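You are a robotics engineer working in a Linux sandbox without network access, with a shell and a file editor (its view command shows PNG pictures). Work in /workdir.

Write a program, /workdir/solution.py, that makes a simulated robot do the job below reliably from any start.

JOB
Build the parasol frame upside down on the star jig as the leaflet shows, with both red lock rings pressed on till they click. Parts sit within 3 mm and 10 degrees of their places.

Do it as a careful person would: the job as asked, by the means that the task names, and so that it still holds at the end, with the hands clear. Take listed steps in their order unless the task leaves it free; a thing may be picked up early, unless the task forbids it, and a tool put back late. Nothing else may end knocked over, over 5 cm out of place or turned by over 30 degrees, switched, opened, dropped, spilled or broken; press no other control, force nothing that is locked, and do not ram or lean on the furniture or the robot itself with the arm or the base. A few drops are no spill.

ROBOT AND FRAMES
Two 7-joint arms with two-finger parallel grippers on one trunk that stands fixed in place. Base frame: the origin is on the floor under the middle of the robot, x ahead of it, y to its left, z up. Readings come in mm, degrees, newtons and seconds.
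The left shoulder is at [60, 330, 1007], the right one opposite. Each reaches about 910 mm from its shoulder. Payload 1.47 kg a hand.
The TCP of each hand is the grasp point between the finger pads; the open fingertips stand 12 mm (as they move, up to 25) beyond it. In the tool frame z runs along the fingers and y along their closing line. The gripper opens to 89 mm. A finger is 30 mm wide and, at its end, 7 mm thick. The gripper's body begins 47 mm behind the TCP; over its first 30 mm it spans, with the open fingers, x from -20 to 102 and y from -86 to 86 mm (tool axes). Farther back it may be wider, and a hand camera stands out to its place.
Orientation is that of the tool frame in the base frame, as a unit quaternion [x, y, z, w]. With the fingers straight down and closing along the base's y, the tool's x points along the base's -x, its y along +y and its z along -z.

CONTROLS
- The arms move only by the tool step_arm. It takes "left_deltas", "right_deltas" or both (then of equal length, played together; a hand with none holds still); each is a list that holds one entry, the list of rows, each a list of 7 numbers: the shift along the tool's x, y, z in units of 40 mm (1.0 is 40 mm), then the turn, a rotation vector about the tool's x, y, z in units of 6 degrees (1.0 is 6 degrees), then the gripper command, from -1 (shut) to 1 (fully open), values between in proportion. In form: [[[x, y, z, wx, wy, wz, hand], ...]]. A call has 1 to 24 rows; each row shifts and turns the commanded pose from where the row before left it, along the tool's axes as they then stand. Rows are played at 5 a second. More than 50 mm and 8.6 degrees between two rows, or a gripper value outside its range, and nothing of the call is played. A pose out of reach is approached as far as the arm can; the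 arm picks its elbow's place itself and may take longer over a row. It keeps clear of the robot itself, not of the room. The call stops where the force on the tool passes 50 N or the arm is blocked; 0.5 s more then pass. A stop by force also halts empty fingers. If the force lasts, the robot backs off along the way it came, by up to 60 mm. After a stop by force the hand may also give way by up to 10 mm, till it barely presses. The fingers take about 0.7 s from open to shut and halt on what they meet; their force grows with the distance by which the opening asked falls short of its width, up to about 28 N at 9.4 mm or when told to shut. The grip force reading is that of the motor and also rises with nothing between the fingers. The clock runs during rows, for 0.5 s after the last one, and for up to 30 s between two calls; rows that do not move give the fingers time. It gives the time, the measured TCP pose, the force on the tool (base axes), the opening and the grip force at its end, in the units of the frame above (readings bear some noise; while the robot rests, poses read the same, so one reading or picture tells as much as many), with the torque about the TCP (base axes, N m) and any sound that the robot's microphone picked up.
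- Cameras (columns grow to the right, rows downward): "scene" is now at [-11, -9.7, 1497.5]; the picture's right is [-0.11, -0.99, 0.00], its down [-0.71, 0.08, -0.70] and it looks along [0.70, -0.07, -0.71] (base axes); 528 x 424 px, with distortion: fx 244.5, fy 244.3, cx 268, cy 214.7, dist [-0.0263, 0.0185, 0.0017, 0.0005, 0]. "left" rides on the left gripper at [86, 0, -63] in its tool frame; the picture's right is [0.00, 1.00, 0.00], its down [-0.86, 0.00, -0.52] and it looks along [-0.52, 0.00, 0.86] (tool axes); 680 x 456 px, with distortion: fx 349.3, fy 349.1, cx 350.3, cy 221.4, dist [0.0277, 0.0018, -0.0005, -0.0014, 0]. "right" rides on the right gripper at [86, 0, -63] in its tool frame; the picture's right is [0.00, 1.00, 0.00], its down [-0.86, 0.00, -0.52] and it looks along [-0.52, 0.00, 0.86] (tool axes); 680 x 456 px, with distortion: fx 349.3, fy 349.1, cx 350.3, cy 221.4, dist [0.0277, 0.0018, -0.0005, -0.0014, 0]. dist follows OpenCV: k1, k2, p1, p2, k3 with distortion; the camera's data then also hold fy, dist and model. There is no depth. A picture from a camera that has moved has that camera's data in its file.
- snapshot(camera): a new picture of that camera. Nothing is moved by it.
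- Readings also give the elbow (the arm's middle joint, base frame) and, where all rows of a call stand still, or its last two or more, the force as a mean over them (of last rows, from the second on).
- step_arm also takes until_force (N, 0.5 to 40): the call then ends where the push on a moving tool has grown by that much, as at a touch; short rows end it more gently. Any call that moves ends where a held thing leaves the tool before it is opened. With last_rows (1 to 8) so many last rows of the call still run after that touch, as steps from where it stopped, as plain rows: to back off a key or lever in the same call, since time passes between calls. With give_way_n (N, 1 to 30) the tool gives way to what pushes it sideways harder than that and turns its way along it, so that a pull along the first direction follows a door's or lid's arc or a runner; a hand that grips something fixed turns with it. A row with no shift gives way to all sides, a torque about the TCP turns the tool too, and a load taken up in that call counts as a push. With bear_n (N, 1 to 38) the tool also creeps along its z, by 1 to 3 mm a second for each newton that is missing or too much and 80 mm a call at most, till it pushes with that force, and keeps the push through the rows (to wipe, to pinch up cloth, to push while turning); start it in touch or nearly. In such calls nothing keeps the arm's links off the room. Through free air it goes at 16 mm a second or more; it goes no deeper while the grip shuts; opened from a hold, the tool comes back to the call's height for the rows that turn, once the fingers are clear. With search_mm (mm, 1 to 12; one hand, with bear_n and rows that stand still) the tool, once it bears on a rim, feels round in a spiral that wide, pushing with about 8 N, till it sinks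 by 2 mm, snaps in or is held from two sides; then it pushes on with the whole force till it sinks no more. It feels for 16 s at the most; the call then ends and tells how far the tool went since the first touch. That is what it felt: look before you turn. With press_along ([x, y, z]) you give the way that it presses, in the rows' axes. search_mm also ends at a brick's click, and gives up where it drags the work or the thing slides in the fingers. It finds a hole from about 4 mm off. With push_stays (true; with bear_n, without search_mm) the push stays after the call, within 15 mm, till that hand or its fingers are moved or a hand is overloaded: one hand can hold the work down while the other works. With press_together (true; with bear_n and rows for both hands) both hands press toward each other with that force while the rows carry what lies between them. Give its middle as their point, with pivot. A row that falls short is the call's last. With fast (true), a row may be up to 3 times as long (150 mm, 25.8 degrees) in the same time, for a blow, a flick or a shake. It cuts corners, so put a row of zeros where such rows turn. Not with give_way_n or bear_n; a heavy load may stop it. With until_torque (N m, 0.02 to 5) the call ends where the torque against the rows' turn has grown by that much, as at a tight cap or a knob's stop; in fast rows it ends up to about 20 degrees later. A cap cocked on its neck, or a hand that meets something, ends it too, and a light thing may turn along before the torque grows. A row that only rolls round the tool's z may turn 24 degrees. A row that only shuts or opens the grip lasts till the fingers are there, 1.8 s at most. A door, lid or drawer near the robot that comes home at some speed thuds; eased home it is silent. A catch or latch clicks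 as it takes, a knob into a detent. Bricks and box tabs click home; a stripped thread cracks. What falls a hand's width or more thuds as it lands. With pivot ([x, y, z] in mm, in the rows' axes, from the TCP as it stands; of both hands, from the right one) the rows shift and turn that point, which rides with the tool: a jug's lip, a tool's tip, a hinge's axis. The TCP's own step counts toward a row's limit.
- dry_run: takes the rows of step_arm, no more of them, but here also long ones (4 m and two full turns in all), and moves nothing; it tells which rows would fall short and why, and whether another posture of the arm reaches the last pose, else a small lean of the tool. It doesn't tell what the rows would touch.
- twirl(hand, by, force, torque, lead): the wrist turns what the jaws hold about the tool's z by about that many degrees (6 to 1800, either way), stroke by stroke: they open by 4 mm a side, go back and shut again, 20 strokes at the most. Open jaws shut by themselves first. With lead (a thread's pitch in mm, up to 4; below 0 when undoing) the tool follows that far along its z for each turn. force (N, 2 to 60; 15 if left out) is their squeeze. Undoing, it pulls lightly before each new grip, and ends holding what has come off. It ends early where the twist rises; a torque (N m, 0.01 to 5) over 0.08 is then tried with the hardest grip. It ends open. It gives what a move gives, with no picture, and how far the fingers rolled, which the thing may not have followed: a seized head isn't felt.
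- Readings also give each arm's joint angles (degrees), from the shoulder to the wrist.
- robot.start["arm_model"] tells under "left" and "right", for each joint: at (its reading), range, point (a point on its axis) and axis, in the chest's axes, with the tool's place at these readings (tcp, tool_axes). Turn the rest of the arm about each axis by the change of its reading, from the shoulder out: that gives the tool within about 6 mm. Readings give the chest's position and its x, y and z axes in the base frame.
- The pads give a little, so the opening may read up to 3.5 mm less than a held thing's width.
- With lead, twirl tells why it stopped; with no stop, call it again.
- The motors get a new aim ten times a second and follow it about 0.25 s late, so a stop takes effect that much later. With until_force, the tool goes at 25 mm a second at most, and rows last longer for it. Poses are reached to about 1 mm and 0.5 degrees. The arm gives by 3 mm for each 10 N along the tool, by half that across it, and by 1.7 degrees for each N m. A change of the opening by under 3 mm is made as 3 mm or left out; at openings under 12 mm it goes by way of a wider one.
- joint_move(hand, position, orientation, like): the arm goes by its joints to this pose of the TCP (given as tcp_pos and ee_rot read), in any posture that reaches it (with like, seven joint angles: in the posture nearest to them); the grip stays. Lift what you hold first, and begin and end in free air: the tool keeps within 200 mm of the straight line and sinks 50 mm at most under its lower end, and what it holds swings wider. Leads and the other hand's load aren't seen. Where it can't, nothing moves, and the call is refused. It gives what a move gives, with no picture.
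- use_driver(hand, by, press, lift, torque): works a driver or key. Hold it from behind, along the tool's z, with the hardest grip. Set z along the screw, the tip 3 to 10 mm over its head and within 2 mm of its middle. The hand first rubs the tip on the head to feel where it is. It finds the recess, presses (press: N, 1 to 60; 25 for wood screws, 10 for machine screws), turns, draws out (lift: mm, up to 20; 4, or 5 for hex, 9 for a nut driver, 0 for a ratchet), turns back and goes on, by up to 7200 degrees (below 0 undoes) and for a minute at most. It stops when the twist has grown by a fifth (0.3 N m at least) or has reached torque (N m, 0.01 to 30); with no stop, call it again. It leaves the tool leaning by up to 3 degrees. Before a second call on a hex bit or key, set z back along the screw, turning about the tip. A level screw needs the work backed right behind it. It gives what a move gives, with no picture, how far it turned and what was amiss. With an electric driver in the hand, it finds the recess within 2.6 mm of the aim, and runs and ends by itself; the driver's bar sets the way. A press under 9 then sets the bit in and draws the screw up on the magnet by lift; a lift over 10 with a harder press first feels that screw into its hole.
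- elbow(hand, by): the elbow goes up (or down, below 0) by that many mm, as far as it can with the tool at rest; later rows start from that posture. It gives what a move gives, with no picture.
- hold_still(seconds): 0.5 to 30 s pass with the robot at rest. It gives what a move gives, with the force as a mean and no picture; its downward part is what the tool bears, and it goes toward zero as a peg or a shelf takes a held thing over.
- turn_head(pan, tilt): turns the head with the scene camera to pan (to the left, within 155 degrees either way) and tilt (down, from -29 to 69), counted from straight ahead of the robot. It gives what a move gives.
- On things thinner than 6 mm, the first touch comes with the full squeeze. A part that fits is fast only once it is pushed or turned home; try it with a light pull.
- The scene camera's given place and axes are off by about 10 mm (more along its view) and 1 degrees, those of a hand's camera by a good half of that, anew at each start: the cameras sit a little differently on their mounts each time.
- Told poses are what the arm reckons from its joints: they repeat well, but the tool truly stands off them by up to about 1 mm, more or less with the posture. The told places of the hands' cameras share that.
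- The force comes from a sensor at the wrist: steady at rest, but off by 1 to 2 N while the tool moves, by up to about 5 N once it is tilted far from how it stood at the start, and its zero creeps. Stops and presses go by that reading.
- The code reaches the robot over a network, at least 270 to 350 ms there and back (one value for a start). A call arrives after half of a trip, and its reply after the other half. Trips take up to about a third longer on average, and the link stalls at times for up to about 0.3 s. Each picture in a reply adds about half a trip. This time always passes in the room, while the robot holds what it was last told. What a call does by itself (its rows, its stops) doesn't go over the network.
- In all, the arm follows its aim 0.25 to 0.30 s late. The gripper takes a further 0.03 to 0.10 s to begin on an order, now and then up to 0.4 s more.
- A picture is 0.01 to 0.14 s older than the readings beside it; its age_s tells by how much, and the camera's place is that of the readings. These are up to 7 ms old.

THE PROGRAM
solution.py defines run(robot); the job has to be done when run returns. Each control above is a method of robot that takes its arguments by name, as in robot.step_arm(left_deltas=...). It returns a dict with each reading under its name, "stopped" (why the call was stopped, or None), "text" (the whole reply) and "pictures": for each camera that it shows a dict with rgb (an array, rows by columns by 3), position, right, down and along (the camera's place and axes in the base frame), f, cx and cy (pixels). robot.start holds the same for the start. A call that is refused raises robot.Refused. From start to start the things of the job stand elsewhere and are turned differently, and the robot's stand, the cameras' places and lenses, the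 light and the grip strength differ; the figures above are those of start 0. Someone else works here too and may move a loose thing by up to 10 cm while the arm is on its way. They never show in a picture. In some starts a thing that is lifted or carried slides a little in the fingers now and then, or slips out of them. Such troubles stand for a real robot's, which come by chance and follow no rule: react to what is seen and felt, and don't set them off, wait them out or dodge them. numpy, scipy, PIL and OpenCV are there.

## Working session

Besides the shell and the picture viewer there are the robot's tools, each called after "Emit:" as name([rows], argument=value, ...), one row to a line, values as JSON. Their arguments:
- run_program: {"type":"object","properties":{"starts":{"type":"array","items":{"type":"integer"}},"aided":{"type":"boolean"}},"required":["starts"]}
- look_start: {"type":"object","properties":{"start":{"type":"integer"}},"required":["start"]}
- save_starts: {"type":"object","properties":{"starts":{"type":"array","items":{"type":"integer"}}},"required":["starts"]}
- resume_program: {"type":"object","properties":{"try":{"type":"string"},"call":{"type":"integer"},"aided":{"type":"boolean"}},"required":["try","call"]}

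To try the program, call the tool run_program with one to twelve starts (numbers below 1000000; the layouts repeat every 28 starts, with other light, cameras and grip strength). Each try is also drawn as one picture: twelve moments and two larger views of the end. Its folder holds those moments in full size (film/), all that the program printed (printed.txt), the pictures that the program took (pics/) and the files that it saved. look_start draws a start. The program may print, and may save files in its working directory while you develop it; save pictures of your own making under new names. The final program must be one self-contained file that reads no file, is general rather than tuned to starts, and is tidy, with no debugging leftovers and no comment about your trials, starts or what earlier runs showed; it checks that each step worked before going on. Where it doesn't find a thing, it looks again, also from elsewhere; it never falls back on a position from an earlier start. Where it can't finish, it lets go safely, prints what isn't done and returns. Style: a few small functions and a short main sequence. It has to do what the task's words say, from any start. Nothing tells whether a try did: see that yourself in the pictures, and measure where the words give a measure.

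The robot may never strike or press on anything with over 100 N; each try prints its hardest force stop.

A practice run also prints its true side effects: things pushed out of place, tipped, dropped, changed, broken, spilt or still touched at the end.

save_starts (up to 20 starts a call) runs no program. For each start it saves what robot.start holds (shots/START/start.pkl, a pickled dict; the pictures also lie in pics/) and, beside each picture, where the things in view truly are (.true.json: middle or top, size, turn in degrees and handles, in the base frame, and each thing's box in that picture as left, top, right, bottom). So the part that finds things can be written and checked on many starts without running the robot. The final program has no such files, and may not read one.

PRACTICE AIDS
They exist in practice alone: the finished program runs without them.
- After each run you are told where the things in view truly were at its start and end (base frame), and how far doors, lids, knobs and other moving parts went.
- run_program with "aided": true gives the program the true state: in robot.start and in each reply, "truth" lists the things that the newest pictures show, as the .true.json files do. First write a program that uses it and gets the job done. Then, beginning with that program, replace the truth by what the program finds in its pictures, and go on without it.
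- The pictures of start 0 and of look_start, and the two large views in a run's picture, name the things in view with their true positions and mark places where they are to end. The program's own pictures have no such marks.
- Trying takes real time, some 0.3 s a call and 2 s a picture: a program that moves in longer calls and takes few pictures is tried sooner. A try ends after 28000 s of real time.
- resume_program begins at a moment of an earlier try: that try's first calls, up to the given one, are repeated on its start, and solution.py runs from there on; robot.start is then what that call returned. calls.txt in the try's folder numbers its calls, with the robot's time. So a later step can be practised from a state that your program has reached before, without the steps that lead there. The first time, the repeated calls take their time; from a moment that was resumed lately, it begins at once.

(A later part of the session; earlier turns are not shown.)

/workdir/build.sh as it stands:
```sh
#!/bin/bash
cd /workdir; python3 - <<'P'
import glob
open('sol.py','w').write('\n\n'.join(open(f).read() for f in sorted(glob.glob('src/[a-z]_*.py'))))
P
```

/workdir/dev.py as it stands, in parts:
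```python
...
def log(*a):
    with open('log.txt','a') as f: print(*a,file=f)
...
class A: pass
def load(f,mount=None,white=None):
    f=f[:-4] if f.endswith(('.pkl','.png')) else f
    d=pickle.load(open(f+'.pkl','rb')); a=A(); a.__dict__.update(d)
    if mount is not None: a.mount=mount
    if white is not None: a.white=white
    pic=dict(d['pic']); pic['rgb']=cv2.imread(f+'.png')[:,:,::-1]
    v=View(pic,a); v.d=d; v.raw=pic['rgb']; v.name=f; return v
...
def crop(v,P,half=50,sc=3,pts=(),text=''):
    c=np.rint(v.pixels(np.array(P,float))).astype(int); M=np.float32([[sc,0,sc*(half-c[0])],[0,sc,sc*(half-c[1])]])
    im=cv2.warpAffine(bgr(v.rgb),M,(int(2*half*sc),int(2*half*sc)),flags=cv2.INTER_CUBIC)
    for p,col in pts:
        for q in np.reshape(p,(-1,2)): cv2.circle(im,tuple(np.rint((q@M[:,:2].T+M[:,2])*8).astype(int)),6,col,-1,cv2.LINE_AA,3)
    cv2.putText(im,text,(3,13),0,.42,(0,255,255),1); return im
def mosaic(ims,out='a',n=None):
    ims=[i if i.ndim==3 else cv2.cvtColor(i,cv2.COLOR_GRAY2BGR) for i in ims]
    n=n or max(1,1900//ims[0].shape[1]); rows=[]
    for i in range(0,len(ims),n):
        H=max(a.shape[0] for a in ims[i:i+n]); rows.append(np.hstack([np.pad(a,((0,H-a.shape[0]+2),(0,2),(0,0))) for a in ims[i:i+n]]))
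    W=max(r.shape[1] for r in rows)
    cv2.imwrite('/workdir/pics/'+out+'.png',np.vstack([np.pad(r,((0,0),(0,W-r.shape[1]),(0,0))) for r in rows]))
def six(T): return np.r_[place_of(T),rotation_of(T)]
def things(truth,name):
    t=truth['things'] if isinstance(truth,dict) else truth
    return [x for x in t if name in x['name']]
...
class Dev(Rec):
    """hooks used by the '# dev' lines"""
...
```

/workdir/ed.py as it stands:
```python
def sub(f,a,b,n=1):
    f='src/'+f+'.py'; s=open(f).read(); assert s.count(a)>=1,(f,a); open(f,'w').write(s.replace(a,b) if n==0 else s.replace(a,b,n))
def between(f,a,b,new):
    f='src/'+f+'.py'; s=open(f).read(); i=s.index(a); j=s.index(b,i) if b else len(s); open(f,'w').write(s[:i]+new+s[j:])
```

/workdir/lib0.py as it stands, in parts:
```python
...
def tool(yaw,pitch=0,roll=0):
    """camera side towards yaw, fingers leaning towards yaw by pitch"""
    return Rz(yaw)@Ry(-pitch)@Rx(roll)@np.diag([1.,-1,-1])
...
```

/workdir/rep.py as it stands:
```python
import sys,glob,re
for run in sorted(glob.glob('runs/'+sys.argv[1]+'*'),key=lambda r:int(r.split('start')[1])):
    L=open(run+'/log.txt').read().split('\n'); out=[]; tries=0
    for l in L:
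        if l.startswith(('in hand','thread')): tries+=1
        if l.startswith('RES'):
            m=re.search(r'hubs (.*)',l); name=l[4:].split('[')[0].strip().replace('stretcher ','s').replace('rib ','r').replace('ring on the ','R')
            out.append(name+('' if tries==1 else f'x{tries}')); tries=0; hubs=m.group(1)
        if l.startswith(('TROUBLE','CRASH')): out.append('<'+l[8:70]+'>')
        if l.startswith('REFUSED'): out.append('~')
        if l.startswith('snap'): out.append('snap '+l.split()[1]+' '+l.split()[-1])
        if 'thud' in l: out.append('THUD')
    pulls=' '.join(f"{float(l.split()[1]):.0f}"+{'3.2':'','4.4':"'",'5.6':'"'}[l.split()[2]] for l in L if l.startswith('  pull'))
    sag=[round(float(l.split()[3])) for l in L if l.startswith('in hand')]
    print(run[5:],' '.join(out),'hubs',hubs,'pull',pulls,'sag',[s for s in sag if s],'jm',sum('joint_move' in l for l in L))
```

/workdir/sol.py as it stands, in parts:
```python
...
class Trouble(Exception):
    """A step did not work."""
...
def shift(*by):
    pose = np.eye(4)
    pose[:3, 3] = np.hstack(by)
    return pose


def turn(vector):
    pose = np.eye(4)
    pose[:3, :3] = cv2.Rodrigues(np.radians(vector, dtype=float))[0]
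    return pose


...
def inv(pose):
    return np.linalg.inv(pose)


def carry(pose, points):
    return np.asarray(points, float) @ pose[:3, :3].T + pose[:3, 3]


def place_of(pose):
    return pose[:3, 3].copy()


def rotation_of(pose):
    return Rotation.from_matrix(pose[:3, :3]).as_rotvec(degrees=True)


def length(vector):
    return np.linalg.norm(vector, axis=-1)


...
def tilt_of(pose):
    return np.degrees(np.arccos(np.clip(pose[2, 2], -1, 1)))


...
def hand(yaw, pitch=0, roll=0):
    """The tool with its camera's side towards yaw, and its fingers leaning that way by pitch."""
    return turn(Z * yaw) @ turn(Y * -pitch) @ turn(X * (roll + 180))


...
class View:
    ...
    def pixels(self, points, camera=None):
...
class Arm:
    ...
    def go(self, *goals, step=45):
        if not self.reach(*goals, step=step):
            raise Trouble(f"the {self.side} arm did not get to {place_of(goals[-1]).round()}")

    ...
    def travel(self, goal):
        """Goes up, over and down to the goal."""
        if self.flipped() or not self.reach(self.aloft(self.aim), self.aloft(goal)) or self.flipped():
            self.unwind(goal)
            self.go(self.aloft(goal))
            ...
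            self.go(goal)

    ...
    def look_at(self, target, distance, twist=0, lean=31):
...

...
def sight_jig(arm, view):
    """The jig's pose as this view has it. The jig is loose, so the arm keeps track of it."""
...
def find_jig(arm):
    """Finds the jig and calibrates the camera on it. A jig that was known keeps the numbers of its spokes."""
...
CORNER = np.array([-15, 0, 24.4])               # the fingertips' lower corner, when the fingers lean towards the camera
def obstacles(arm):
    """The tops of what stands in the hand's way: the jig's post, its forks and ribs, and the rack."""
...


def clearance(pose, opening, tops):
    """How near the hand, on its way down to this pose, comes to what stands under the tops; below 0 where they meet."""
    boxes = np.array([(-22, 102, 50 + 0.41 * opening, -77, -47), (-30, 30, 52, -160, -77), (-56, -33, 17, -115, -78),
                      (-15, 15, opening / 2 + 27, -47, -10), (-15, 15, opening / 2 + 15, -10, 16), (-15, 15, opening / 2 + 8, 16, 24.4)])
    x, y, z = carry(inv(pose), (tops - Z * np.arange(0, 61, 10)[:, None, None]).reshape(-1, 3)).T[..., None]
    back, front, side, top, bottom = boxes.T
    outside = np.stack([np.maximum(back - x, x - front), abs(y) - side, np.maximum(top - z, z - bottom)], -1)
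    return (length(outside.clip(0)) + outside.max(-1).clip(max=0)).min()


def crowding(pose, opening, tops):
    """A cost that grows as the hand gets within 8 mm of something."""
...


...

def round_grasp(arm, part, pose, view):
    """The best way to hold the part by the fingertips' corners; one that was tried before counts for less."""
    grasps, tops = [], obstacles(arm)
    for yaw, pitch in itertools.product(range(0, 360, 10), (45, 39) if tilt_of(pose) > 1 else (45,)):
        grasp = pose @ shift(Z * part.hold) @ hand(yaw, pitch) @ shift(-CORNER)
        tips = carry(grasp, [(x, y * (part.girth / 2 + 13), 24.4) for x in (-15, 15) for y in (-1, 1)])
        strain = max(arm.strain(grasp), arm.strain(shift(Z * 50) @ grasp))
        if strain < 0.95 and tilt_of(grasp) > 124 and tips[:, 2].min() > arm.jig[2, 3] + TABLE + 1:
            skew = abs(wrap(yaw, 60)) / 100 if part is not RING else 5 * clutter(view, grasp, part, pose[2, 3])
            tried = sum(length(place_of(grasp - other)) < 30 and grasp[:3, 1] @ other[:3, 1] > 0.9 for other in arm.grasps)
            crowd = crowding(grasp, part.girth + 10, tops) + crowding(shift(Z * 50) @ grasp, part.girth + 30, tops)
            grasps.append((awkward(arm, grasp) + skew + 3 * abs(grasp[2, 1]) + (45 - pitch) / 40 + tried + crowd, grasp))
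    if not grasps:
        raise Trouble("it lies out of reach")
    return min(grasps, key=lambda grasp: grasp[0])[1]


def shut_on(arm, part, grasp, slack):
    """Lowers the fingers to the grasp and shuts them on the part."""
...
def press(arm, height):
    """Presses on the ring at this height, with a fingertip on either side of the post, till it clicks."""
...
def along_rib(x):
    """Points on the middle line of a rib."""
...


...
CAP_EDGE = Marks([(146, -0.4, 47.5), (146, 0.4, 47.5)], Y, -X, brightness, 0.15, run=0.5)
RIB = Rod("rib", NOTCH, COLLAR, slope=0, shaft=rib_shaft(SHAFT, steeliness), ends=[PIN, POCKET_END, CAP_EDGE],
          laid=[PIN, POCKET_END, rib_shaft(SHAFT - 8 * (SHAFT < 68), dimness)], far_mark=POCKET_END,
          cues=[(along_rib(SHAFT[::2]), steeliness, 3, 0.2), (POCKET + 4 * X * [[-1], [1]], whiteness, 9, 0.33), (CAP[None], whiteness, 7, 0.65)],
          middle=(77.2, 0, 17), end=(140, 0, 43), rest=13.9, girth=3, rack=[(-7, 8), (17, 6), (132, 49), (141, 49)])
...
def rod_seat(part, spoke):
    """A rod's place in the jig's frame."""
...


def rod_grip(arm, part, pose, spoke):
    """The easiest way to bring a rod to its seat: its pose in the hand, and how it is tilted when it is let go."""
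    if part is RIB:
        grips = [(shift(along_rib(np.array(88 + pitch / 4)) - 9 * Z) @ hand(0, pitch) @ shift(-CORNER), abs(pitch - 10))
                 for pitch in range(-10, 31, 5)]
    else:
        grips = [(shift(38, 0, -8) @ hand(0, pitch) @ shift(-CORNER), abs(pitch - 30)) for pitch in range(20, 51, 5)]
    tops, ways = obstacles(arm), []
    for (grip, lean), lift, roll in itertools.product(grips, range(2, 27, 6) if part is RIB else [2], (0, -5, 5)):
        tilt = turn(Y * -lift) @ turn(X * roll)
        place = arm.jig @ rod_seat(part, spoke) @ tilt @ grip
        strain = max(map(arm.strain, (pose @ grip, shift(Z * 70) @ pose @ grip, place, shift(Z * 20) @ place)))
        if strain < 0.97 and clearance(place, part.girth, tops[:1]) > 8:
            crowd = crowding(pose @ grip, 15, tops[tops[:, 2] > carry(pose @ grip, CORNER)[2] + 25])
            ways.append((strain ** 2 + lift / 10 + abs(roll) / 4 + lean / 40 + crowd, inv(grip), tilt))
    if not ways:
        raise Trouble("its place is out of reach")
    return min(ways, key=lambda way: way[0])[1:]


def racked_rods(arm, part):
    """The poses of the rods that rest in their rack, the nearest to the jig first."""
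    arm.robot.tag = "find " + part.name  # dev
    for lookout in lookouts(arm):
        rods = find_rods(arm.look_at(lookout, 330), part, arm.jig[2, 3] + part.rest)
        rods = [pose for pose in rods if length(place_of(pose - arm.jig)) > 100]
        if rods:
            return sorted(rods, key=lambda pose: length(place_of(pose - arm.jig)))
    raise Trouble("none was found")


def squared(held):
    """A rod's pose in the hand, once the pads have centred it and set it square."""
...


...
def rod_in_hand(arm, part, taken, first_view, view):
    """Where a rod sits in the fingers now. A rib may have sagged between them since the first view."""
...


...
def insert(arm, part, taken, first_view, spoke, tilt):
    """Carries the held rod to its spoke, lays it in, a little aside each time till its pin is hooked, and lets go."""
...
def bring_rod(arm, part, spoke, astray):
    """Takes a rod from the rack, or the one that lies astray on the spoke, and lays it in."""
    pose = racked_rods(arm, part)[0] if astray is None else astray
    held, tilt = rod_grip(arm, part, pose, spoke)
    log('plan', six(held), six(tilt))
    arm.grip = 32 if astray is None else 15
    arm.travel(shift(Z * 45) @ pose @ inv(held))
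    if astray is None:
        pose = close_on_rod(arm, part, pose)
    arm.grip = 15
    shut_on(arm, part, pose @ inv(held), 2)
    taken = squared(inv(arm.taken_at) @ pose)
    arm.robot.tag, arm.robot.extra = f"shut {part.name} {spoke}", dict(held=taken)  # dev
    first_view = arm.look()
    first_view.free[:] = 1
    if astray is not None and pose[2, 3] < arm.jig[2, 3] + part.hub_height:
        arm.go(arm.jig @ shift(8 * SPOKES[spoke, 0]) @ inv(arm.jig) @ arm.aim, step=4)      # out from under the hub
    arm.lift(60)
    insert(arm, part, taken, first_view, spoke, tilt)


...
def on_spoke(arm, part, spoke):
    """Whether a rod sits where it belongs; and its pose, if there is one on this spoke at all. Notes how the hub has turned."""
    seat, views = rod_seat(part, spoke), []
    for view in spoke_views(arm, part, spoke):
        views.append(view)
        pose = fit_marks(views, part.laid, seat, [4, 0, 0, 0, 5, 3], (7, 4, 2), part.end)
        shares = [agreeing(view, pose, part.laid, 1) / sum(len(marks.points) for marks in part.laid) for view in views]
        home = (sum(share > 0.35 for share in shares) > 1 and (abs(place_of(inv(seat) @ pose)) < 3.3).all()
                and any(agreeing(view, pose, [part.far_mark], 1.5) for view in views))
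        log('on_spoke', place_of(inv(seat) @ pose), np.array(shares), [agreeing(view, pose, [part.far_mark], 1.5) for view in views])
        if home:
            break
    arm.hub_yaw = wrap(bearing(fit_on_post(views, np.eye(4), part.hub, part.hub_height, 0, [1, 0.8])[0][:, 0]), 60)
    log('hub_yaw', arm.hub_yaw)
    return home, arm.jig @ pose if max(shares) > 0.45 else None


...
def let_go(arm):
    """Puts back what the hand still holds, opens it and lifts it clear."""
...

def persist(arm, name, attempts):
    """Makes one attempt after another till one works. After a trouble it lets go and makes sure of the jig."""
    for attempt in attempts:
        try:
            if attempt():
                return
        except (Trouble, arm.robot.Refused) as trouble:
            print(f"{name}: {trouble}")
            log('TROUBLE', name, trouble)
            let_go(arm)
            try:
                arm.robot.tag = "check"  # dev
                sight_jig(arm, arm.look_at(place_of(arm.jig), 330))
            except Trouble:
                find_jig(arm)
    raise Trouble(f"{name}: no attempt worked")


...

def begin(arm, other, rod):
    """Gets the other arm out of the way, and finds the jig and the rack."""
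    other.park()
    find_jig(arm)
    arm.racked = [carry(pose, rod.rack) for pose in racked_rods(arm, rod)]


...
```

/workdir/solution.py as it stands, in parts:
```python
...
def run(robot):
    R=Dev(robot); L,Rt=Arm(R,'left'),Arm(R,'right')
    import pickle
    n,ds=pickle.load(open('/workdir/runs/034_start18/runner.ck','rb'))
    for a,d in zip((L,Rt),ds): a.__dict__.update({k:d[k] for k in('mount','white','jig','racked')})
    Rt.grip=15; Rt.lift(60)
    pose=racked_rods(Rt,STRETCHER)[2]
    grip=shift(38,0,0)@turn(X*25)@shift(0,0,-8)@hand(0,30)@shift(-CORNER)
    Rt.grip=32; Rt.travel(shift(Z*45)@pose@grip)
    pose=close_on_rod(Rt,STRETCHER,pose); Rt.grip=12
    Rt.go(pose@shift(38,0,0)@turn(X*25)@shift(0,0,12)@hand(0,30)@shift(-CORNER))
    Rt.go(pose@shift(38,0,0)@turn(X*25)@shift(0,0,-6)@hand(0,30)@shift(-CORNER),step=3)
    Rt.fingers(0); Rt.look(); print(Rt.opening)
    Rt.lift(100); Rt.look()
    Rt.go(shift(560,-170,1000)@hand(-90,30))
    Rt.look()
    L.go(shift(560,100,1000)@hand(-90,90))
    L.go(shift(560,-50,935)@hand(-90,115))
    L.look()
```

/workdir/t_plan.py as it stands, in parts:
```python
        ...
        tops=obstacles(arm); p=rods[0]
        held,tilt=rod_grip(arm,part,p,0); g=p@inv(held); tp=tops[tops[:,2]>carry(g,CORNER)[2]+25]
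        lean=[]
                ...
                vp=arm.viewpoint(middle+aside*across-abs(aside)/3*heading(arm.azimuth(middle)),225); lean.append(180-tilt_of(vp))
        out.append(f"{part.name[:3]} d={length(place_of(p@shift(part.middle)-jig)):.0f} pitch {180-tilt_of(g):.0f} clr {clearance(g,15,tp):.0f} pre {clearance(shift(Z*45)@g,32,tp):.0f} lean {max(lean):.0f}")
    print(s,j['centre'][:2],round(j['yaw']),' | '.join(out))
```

View /workdir/pics/a.png

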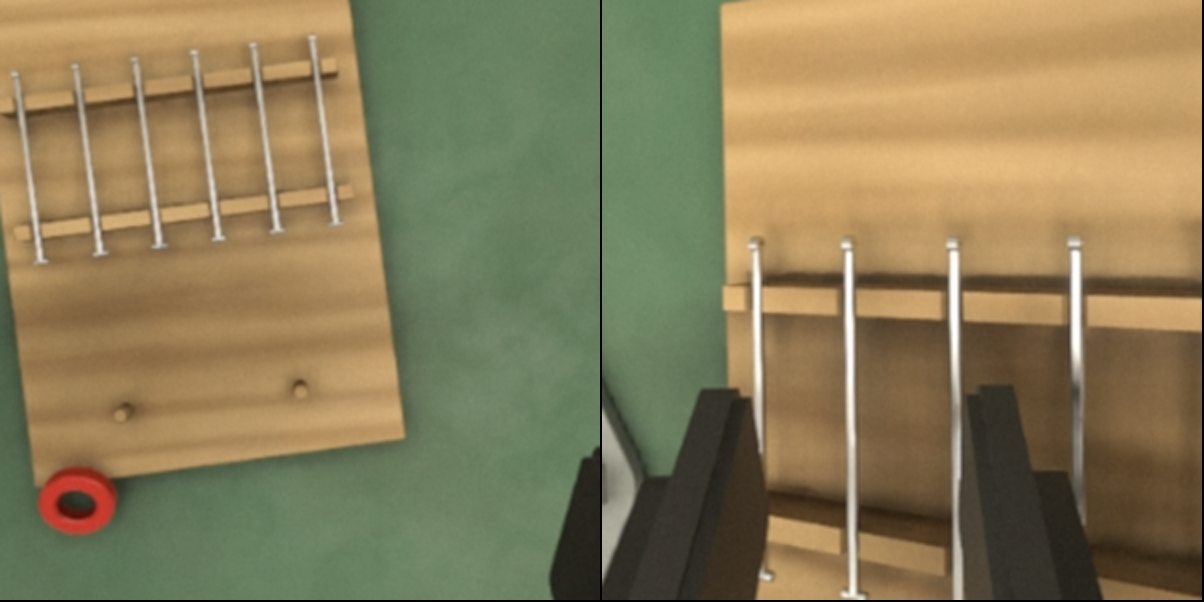

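```bash
cd /workdir && sed -i 's/pose=close_on_rod(Rt,STRETCHER,pose); //' solution.py
```

```text
(no output)
```

Emit:
resume_program(try="034_start18", call=318, aided=false)

```text
start 18: the program ran to its end; ended at 681 s after 16 calls; force stops 0; side effects: par stay2 is still touched; picture: runs/038_start18/film.png
truly, at the start (base frame, mm): star jig middle [665.0, -115.0, 797.0], turned -90.0 degrees; wide notch middle [540.0, 99.0, 759.0], turned 143.0 degrees; wide runner middle [560.0, -466.0, 767.0], turned -108.0 degrees; curved rib middle [671.0, 233.0, 785.0], turned 1.0 degrees; silver stretcher middle [694.0, -334.0, 761.0], turned -3.0 degrees; curved rib middle [672.0, 207.0, 785.0], turned 1.0 degrees; silver stretcher middle [693.0, -360.0, 761.0], turned -3.0 degrees; curved rib middle [672.0, 181.0, 785.0], turned 1.0 degrees; silver stretcher middle [691.0, -386.0, 761.0], turned -3.0 degrees; curved rib middle [673.0, 155.0, 785.0], turned 1.0 degrees; silver stretcher middle [690.0, -412.0, 761.0], turned -3.0 degrees; curved rib middle [673.0, 129.0, 785.0], turned 1.0 degrees; silver stretcher middle [688.0, -438.0, 761.0], turned -3.0 degrees; curved rib middle [674.0, 103.0, 785.0], turned 1.0 degrees; silver stretcher middle [687.0, -464.0, 761.0], turned -3.0 degrees; red lock ring middle [673.0, 144.0, 753.0], turned 47.0 degrees
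truly, at the end (base frame, mm): star jig middle [665.0, -115.0, 797.0], turned -90.0 degrees; wide notch middle [665.0, -114.0, 770.0], turned 148.0 degrees; wide runner middle [665.0, -114.0, 826.0], turned -89.0 degrees; curved rib middle [738.0, -157.0, 792.0], turned -30.0 degrees; silver stretcher middle [694.0, -334.0, 761.0], turned -3.0 degrees; curved rib middle [665.0, -199.0, 792.0], turned -90.0 degrees; silver stretcher middle [693.0, -360.0, 761.0], turned -3.0 degrees; curved rib middle [591.0, -157.0, 792.0], turned -150.0 degrees; silver stretcher middle [559.0, -173.0, 978.0], turned -90.0 degrees; curved rib middle [591.0, -72.0, 792.0], turned 150.0 degrees; silver stretcher middle [690.0, -412.0, 761.0], turned -3.0 degrees; curved rib middle [665.0, -29.0, 793.0], turned 90.0 degrees; silver stretcher middle [688.0, -438.0, 761.0], turned -3.0 degrees; curved rib middle [739.0, -72.0, 792.0], turned 30.0 degrees; silver stretcher middle [687.0, -464.0, 761.0], turned -3.0 degrees; red lock ring middle [665.0, -114.0, 775.0], turned 26.0 degrees
2.5
```

```bash
cd /workdir && python3 - <<'E'
from dev import *
r='runs/038_start18/'
fs=sorted(glob.glob(r+'v*.png'))
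ims=[cv2.resize(cv2.imread(f)[180:380,250:450],None,fx=2,fy=2,interpolation=cv2.INTER_CUBIC) for f in fs[1:-1]]+[cv2.imread(fs[-1])]
mosaic(ims,n=4)
E
```

```text
(no output)
```

View /workdir/pics/a.png

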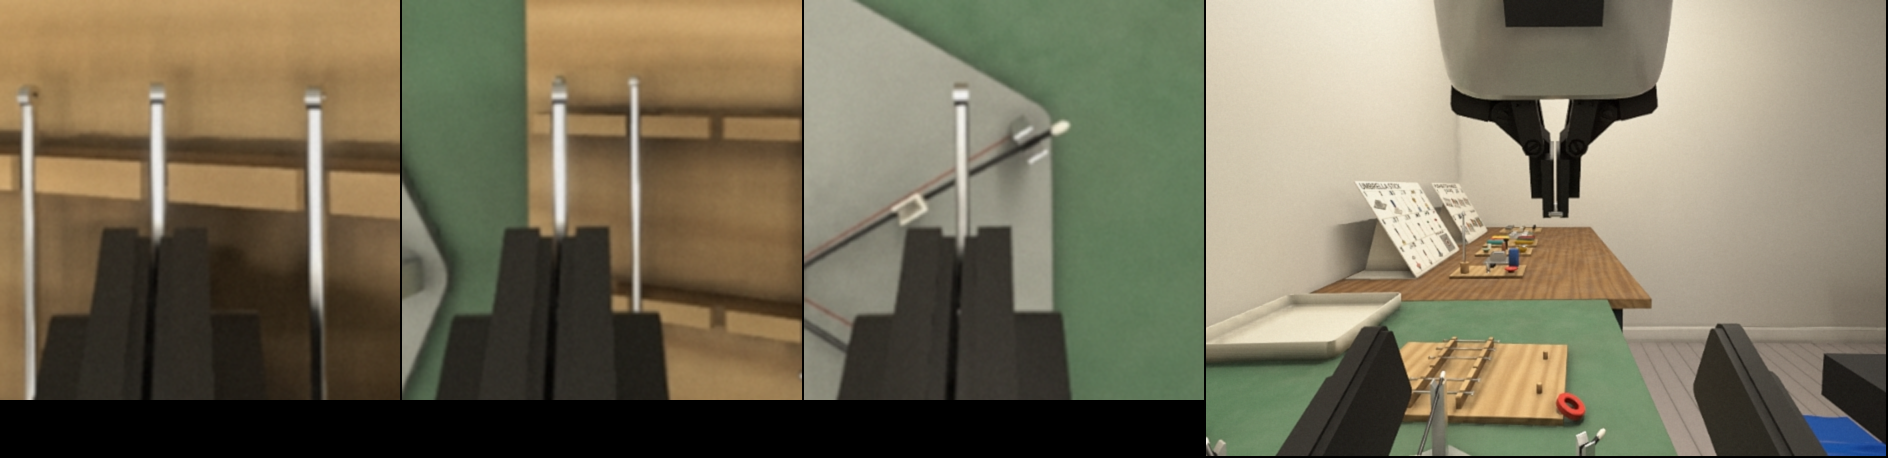

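```bash
cd /workdir && python3 - <<'E'
from ed import *
between('c_take',"    boxes = np.array([","    x, y, z = carry(inv(pose)",'''    half = opening / 2
    boxes = np.array([(-22, 102, 52, -77, -47), (-30, 30, 52, -160, -77), (-56, -33, 17, -115, -78), (-12, 12, 52 + 0.8 * half, -58, -33),
                      (-12, 12, half + 37, -33, -24), (-15, 15, half + 24, -24, -10), (-15, 15, half + 15, -10, 16), (-15, 15, half + 8, 16, 24.4)])
''')
between('e_rods',"def rod_grip","def racked_rods",'''def rod_grip(arm, part, pose, spoke):
    """The easiest way to bring a rod to its seat: the hand's pose on it, and how it is tilted when it is let go.

    The hand may cant away from the jig to take a stretcher, which then turns square between the pads.
    """
    if part is RIB:
        grips = [(shift(along_rib(np.array(88 + pitch / 4)) - 9 * Z) @ hand(0, pitch), abs(pitch - 10)) for pitch in range(-10, 31, 5)]
    else:
        grips = [(shift(38, 0, -8) @ hand(0, pitch), abs(pitch - 30)) for pitch in range(20, 51, 5)]
    lifts, cants = (range(2, 27, 6), [0]) if part is RIB else ([2], [0, -10, 10])
    tops, ways = obstacles(arm), []
    for (grip, lean), lift, roll, cant in itertools.product(grips, lifts, (0, -5, 5), cants):
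        grasp, tilt = turn(X * cant) @ grip @ shift(-CORNER), turn(Y * -lift) @ turn(X * roll)
        place = arm.jig @ rod_seat(part, spoke) @ tilt @ grip @ shift(-CORNER)
        strain = max(map(arm.strain, (pose @ grasp, shift(Z * 70) @ pose @ grasp, place, shift(Z * 20) @ place)))
        if strain < 0.97 and clearance(place, part.girth, tops[:1]) > 8:
            crowd = crowding(pose @ grasp, 15, tops[tops[:, 2] > carry(pose @ grasp, CORNER)[2] + 25])
            ways.append((strain ** 2 + lift / 10 + abs(roll) / 4 + abs(cant) / 20 + lean / 40 + crowd, grasp, tilt))
    if not ways:
        raise Trouble("its place is out of reach")
    return min(ways, key=lambda way: way[0])[1:]


''')
sub('e_rods',"    held, tilt = rod_grip(arm, part, pose, spoke)\n    log('plan', six(held), six(tilt))","    grasp, tilt = rod_grip(arm, part, pose, spoke)\n    log('plan', six(grasp), six(tilt))")
sub('e_rods',"arm.travel(shift(Z * 45) @ pose @ inv(held))","arm.travel(shift(Z * 45) @ pose @ grasp)")
sub('e_rods',"shut_on(arm, part, pose @ inv(held), 2)","shut_on(arm, part, pose @ grasp, 2)")
E
./build.sh; sed -i "s/held,tilt=rod_grip(arm,part,p,0); g=p@inv(held)/held,tilt=rod_grip(arm,part,p,0); g=p@held/; s/pitch {180-tilt_of(g):.0f}/pitch {180-tilt_of(g):.0f} cant {np.degrees(g[2,1]):.0f}/" t_plan.py; python3 t_plan.py | sed 's/ lean 31//g'; cat t_sp5.py
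```

```text
0 [615.0, -65.0] -90 rib d=204 pitch 25 cant 0 clr 10 pre 22 | str d=229 pitch 40 cant 0 clr 8 pre 25
1 [565.0, -65.0] -90 rib d=250 pitch 20 cant 0 clr 11 pre 20 | str d=205 pitch 30 cant 0 clr 9 pre 10
2 [665.0, 35.0] -90 rib d=217 pitch 15 cant 0 clr 7 pre 17 | str d=237 pitch 40 cant 0 clr 16 pre 28
3 [565.0, -115.0] -90 rib d=220 pitch 25 cant 0 clr 8 pre 22 | str d=251 pitch 30 cant 0 clr 24 pre 34
4 [515.0, -65.0] -90 rib d=227 pitch 10 cant 0 clr 13 pre 16 | str d=264 pitch 30 cant 0 clr 29 pre 55
5 [446.0, 35.0] 98 rib d=249 pitch 10 cant 0 clr 13 pre 16 | str d=254 pitch 30 cant 0 clr 27 pre 43
6 [515.0, -15.0] -90 rib d=244 pitch 10 cant 0 clr 13 pre 16 | str d=218 pitch 30 cant 0 clr 21 pre 25
7 [615.0, -65.0] -90 rib d=206 pitch 10 cant 0 clr 7 pre 15 | str d=208 pitch 41 cant -10 clr 5 pre 15
8 [515.0, -15.0] -90 rib d=227 pitch 10 cant 0 clr 13 pre 16 | str d=219 pitch 40 cant 0 clr 10 pre 21
9 [665.0, -65.0] -90 rib d=227 pitch 25 cant 0 clr 9 pre 22 | str d=246 pitch 30 cant 0 clr 20 pre 44
10 [665.0, -65.0] -90 rib d=215 pitch 15 cant 0 clr 10 pre 17 | str d=235 pitch 30 cant 0 clr 11 pre 34
11 [577.0, -9.0] -172 rib d=227 pitch 10 cant 0 clr 12 pre 16 | str d=222 pitch 30 cant 0 clr 47 pre 62
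12 [565.0, 35.0] -90 rib d=227 pitch 10 cant 0 clr 13 pre 16 | str d=261 pitch 30 cant 0 clr 32 pre 40
13 [415.0, -15.0] -90 rib d=210 pitch 10 cant 0 clr 13 pre 16 | str d=272 pitch 20 cant 0 clr 51 pre 58
14 [615.0, 85.0] -90 rib d=221 pitch 15 cant 0 clr 11 pre 17 | str d=233 pitch 40 cant 0 clr 17 pre 32
15 [565.0, 35.0] -90 rib d=246 pitch 10 cant 0 clr 13 pre 16 | str d=212 pitch 40 cant 0 clr 8 pre 17
16 [615.0, -115.0] -90 rib d=219 pitch 30 cant 0 clr 10 pre 24 | str d=237 pitch 30 cant 0 clr 26 pre 40
17 [665.0, -15.0] -90 rib d=208 pitch 25 cant 0 clr 7 pre 22 | str d=216 pitch 40 cant 0 clr 36 pre 31
18 [665.0, -115.0] -90 rib d=220 pitch 15 cant 0 clr 11 pre 17 | str d=222 pitch 27 cant -10 clr 8 pre 28
19 [565.0, 85.0] -90 rib d=218 pitch 10 cant 0 clr 9 pre 16 | str d=223 pitch 30 cant 0 clr 30 pre 28
20 [615.0, -65.0] -90 rib d=227 pitch 25 cant 0 clr 9 pre 22 | str d=231 pitch 30 cant 0 clr 6 pre 25
21 [565.0, -15.0] -90 rib d=204 pitch 10 cant 0 clr 6 pre 15 | str d=224 pitch 30 cant 0 clr 29 pre 29
22 [615.0, -15.0] -90 rib d=227 pitch 25 cant 0 clr 9 pre 22 | str d=221 pitch 35 cant 0 clr 9 pre 23
23 [715.0, -15.0] -90 rib d=214 pitch 20 cant 0 clr 11 pre 19 | str d=226 pitch 40 cant 0 clr 22 pre 30
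24 [615.0, -15.0] -90 rib d=246 pitch 25 cant 0 clr 11 pre 22 | str d=223 pitch 40 cant 0 clr 8 pre 23
25 [615.0, -15.0] -90 rib d=227 pitch 25 cant 0 clr 9 pre 22 | str d=209 pitch 22 cant -10 clr 9 pre 31
26 [565.0, 35.0] -90 rib d=227 pitch 10 cant 0 clr 13 pre 16 | str d=213 pitch 35 cant 0 clr 10 pre 18
27 [665.0, 85.0] -90 rib d=221 pitch 25 cant 0 clr 11 pre 22 | str d=224 pitch 40 cant 0 clr 7 pre 21
from dev import *
for f,part in (('/tmp/sp_st.pkl',STRETCHER),('/tmp/sp_rb.pkl',RIB)):
  res=[]
  for d in pickle.load(open(f,'rb')):
    vs=[load(f) for f in d[0]]
    for v,c in zip(vs,d[1]): v.camera=c
    k,lab=d[2:]; a=A(); a.jig=np.eye(4); a.robot=A()
    sol.spoke_views=lambda *x: iter(vs); sol.log=lambda *x: None
    home,pose=on_spoke(a,part,k)
    good=(lab[1][1]<=818 and lab[1][0]==783) if part is STRETCHER else lab[1][0] in(765,766) and lab[1][1] in (820,821)
    if bool(home)!=good or pose is None: print(d[0][0],good,home,pose is None,lab)
    res.append(a.hub_yaw)
  print(np.round(res))
```

```bash
cd /workdir && python3 - <<'E'
from ed import *
sub('c_take',"def round_grasp(",'''def tried(arm, grasp, within):
    """How many earlier grasps were made here, turned by less than this from the one at hand."""
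    return sum(length(place_of(grasp - other)) < 10 + within and length(rotation_of(inv(grasp) @ other)) < within for other in arm.grasps)


def round_grasp(''')
sub('c_take',"            tried = sum(length(place_of(grasp - other)) < 30 and grasp[:3, 1] @ other[:3, 1] > 0.9 for other in arm.grasps)\n","")
sub('c_take',"(45 - pitch) / 40 + tried + crowd","(45 - pitch) / 40 + tried(arm, grasp, 25) + crowd")
sub('e_rods',"            ways.append((strain ** 2 + lift / 10 + abs(roll) / 4 + abs(cant) / 20 + lean / 40 + crowd, grasp, tilt))",
"            odd = lift / 10 + abs(roll) / 4 + abs(cant) / 20 + lean / 40\n            ways.append((strain ** 2 + odd + crowd + tried(arm, pose @ grasp, 8), grasp, tilt))")
sub('e_rods',"arm.jig @ pose if max(shares) > 0.45 else None","arm.jig @ pose if max(shares) > 0.45 and length(place_of(pose - seat)) < 25 else None")
between('f_main',"def persist","def begin",'''def persist(arm, name, attempt, times):
    """Makes the attempt till it works. After a trouble it lets go and makes sure of the jig."""
    for _ in range(times):
        try:
            if attempt():
                return
        except (Trouble, arm.robot.Refused) as trouble:
            print(f"{name}: {trouble}")
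            log('TROUBLE', name, trouble)
            let_go(arm)
            try:
                arm.robot.tag = "check"  # dev
                sight_jig(arm, arm.look_at(place_of(arm.jig), 330))
            except Trouble:
                find_jig(arm)
    raise Trouble(f"{name}: no attempt worked")


def install(arm, part, seat):
    """Brings a part to its seat, again and again till it is seen there."""
    bring, inspect = (bring_rod, on_spoke) if isinstance(part, Rod) else (bring_round, on_post)

    def attempt():
        home, astray = (False, None) if arm.taken_at is None else inspect(arm, part, seat)
        return home or bring(arm, part, seat, astray)

    arm.taken_at = None
    persist(arm, part.name, attempt, 8)


def lock(arm, height):
    persist(arm, "lock ring", lambda: press(arm, height) or True, 3)


''')
E
./build.sh; cat > solution.py <<'E'
import sys; sys.path.insert(0,'/workdir')
from dev import *
def run(robot):
    R=Dev(robot); R.ck='034_start18/runner'; R.first=12
    go(R)
E
grep -n -A12 "RES notch\|in hand" runs/034_start23/log.txt | grep -v "step_arm\|look" | head -40 | cut -c1-200
```

```text
55:RES notch [([715.0, -15.0, 770.0], -29.0, 0, [760.0, 780.0])] hubs [1]
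56-CHECK notch 47
59-plan [-103.23    0.    -13.79 -173.87    0.    -46.59] [ 0.    0.    0.   -5.   -2.   -0.09]
63-pre [0.2  0.48 0.   0.   0.   0.04] (1.0, 0.6)
--
73:in hand -0.2149782031950167 -4.21493160047665
78-  pin  [ 0.62 -0.05  8.23] [ 0.4 -1.   0.9] 0
80-  down [-0.72 -0.8   4.61] [ 0.9 -2.4  1. ]
84-  pull 2.106451920002449 5.6
--
88:in hand -0.21285883282422446 -4.20339364773359
93-  pin  [0.42 0.59 7.84] [1.7 1.9 0.6] 0
95-  down [ 0.61 -0.42  5.73] [2.7 1.  0.3]
97-  pull 3.3243333209592705 3.2
--
127:in hand -0.2878477356404119 -0.053651893584977406
132-  pin  [0.24 0.41 6.98] [-0.2  0.3  0.2] 0
134-  down [ 0.52 -0.4  -3.05] [ 0.1 -0.5  1.5]
136-  pull 2.8980887590841795 3.2
--
168:in hand -0.3271600777426329 -0.38231791505455903
173-  pin  [ 0.85 -0.4   7.4 ] [-0.2  0.1  0.5] 0
175-  down [-0.35  0.19 -3.46] [ 0.3 -0.2  1.5]
177-  pull 8.013366516348906 3.2
--
209:in hand -0.31524974882694323 -0.1599230909642858
212-  pin  [-0.02  0.12  7.78] [0.  0.1 0.4] 0
214-  down [-0.38  0.3  -1.62] [1.2 0.5 1.4]
218-  pull 2.3203572142178124 5.6
--
248:in hand -0.30200220083429485 -0.019793779381923393
251-  pin  [-0.31 -0.15  7.7 ] [0.  0.3 0.6] 0
253-  down [-0.27  0.72 -3.98] [-0.6  0.4  1. ]
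255-  pull 3.0127027245721423 3.2
--
286:in hand -0.22363539023808698 -4.429929753800285
291-  pin  [-0.23 -0.12  8.13] [2.  1.6 1.5] 0
293-  down [-0.15  1.38  5.43] [2.1 0.8 1.9]
297-  pull 2.6040669507611716 5.6
--
```

Emit:
resume_program(try="034_start18", call=311, aided=true)

```text
start 18: the program ran to its end; ended at 1025 s after 203 calls; force stops 0; side effects: none; picture: runs/039_start18/film.png
truly, at the start (base frame, mm): star jig middle [665.0, -115.0, 797.0], turned -90.0 degrees; wide notch middle [540.0, 99.0, 759.0], turned 143.0 degrees; wide runner middle [560.0, -466.0, 767.0], turned -108.0 degrees; curved rib middle [671.0, 233.0, 785.0], turned 1.0 degrees; silver stretcher middle [694.0, -334.0, 761.0], turned -3.0 degrees; curved rib middle [672.0, 207.0, 785.0], turned 1.0 degrees; silver stretcher middle [693.0, -360.0, 761.0], turned -3.0 degrees; curved rib middle [672.0, 181.0, 785.0], turned 1.0 degrees; silver stretcher middle [691.0, -386.0, 761.0], turned -3.0 degrees; curved rib middle [673.0, 155.0, 785.0], turned 1.0 degrees; silver stretcher middle [690.0, -412.0, 761.0], turned -3.0 degrees; curved rib middle [673.0, 129.0, 785.0], turned 1.0 degrees; silver stretcher middle [688.0, -438.0, 761.0], turned -3.0 degrees; curved rib middle [674.0, 103.0, 785.0], turned 1.0 degrees; silver stretcher middle [687.0, -464.0, 761.0], turned -3.0 degrees; red lock ring middle [673.0, 144.0, 753.0], turned 47.0 degrees
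truly, at the end (base frame, mm): star jig middle [665.0, -115.0, 797.0], turned -90.0 degrees; wide notch middle [665.0, -115.0, 770.0], turned 149.0 degrees; curved rib middle [740.0, -158.0, 793.0], turned -30.0 degrees; curved rib middle [665.0, -200.0, 793.0], turned -90.0 degrees; curved rib middle [591.0, -157.0, 792.0], turned -150.0 degrees; curved rib middle [591.0, -72.0, 792.0], turned 150.0 degrees; curved rib middle [665.0, -30.0, 792.0], turned 90.0 degrees; curved rib middle [739.0, -72.0, 792.0], turned 30.0 degrees; red lock ring middle [665.0, -115.0, 775.0], turned 27.0 degrees; red lock ring middle [665.0, -115.0, 823.0], turned -81.0 degrees; stretcher holder middle [672.0, -398.0, 752.0], turned -93.0 degrees
```

```bash
cd /workdir && python3 rep.py 039; grep RES runs/039_start18/log.txt | cut -c1-150; cat > t_inh3.py <<'E'
from dev import *
import itertools
sol.log=lambda *x:0
ims=[]
for run in sorted(glob.glob('runs/034*')+glob.glob('runs/031*')):
    for f in sorted(glob.glob(run+'/v[0-9]*.pkl')):
        d=pickle.load(open(f,'rb')); w=d['tag'].split()
        if w and w[0] in('inhand','shut') and w[1] in('rib',):
            v=load(f); h=squared(d['extra']['held']); a=A(); a.opening=d['opening']
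            if w[0]=='shut': v0=v; v0.free[:]=1; continue
            H=rod_in_hand(a,RIB,h,v0,v); sag=rotation_of(inv(h)@H)[1]
            if abs(sag)>0.5 or w[2]=='1':
                row=[]
                for vv in (v0,v):
                    T=vv.tool@h
                    pts=carry(T,np.r_[along_rib(np.arange(-1,146.,3)),[(152,0,51)]])
                    t=min(things(vv.d['truth'],'rib'),key=lambda t:length(np.array(t['centre'])-carry(T,RIB.middle)))
                    row.append(f"true {np.array(t['centre'])-carry(T,[75.5,0,25])} foot,top {t['foot_top_z'][0]-pts[:,2].min():.1f} {t['foot_top_z'][1]-pts[:,2].max():.1f} tilt {t.get('tilt')} model {tilt_of(T):.0f}")
                    if abs(sag)>.5: ims.append(crop(vv,carry(T,[146,0,47.5]),60,2,[(vv.pixels(carry(T,CAP_EDGE.points)),(0,0,255))],f"{run[5:]} {w[2]} {sag:.1f}"))
                print(run[5:],w[2],f"{sag:.1f}",*row,sep=' | ')
mosaic(ims,n=8)
E
python3 t_inh3.py
```

```text
039_start18 s1 s2 s3 s4 s5 s6 Rrunner snap True 16.1] hubs [-1, 0] pull 8 4 4 6 3 6 sag [] jm 1
RES stretcher 1 [50.4 -0.4 53.5] [783.0, 817.0] 0 21 hubs [-2, -1]
RES stretcher 2 [50.6 -0.4 53.5] [783.0, 817.0] 0 21 hubs [-2, -3]
RES stretcher 3 [50.2 -0.5 53.5] [783.0, 817.0] 0 21 hubs [-2, -2]
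RES stretcher 4 [51.4 -0.6 53.5] [783.0, 817.0] 0 21 hubs [-2, 0]
RES stretcher 5 [50.2 -0.4 53.5] [783.0, 817.0] 0 21 hubs [-2, 1]
RES stretcher 6 [50.8 -0.2 53.5] [783.0, 817.0] 0 21 hubs [-1, 1]
RES ring on the runner [([665.0, -115.0, 775.0], 27.0, 0, [771.0, 779.0])] hubs [-1, 0]
031_start12 | 1 | 0.0 | true [ 1.57 -0.65 -0.  ] foot,top -1.9 1.9 tilt 2 model 0 | true [0.81 0.88 0.85] foot,top -1.7 1.4 tilt 2 model 2
031_start3 | 1 | -0.0 | true [ 1.81 -0.13 -0.13] foot,top -2.1 1.8 tilt 2 model 0 | true [ 0.53  0.8  -0.06] foot,top -1.6 1.5 tilt 2 model 2
031_start3 | 3 | -1.9 | true [1.2  0.27 0.13] foot,top -1.8 2.1 tilt 1 model 0 | true [ 0.32 -0.45 -2.21] foot,top -7.5 2.0 tilt 4 model 2
031_start4 | 1 | -0.0 | true [ 0.81 -1.06  0.26] foot,top -1.7 2.2 tilt 2 model 0 | true [ 0.74 -0.23  0.88] foot,top -1.6 1.3 tilt 2 model 2
031_start9 | 1 | -0.0 | true [ 0.12 -0.64  0.28] foot,top -1.8 1.3 tilt 1 model 0 | true [-0.25  0.21  0.68] foot,top -0.8 1.2 tilt 2 model 2
034_start18 | 1 | -0.0 | true [0.13 1.21 1.15] foot,top -2.0 2.2 tilt 3 model 0 | true [-0.97  0.63  0.95] foot,top -1.4 1.3 tilt 2 model 2
034_start18 | 4 | 2.0 | true [-0.68  0.57  0.94] foot,top -2.2 2.0 tilt 1 model 0 | true [-0.49  2.35  2.51] foot,top 5.4 -0.3 tilt 22 model 26
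034_start23 | 0 | -4.2 | true [1.1  0.71 0.89] foot,top -2.1 1.9 tilt 0 model 0 | true [ 1.51  0.89 -3.59] foot,top -9.7 2.5 tilt 8 model 6
034_start23 | 0 | -4.2 | true [1.1  0.71 0.89] foot,top -2.1 1.9 tilt 0 model 0 | true [ 1.38  0.41 -2.85] foot,top -10.1 3.4 tilt 7 model 5
034_start23 | 1 | 0.0 | true [1.91 1.32 0.03] foot,top -2.0 2.1 tilt 2 model 0 | true [0.73 2.13 0.84] foot,top -1.3 1.0 tilt 2 model 2
034_start23 | 4 | -4.4 | true [1.56 0.39 0.09] foot,top -1.9 2.1 tilt 2 model 0 | true [ 0.69  0.74 -2.81] foot,top -10.4 3.8 tilt 8 model 5
034_start27 | 1 | -0.0 | true [0.83 0.1  1.7 ] foot,top -1.2 2.6 tilt 1 model 0 | true [-0.08 -0.83  1.33] foot,top -1.1 1.7 tilt 2 model 2
034_start9 | 1 | 0.0 | true [ 0.22 -1.37 -0.09] foot,top -2.1 1.9 tilt 2 model 0 | true [-0.73  0.11  0.75] foot,top -1.3 1.8 tilt 2 model 2
034_start9 | 2 | -2.2 | true [-0.39 -0.54 -0.04] foot,top -2.0 1.9 tilt 1 model 0 | true [-0.97 -0.03 -2.9 ] foot,top -9.4 2.6 tilt 5 model 2
```

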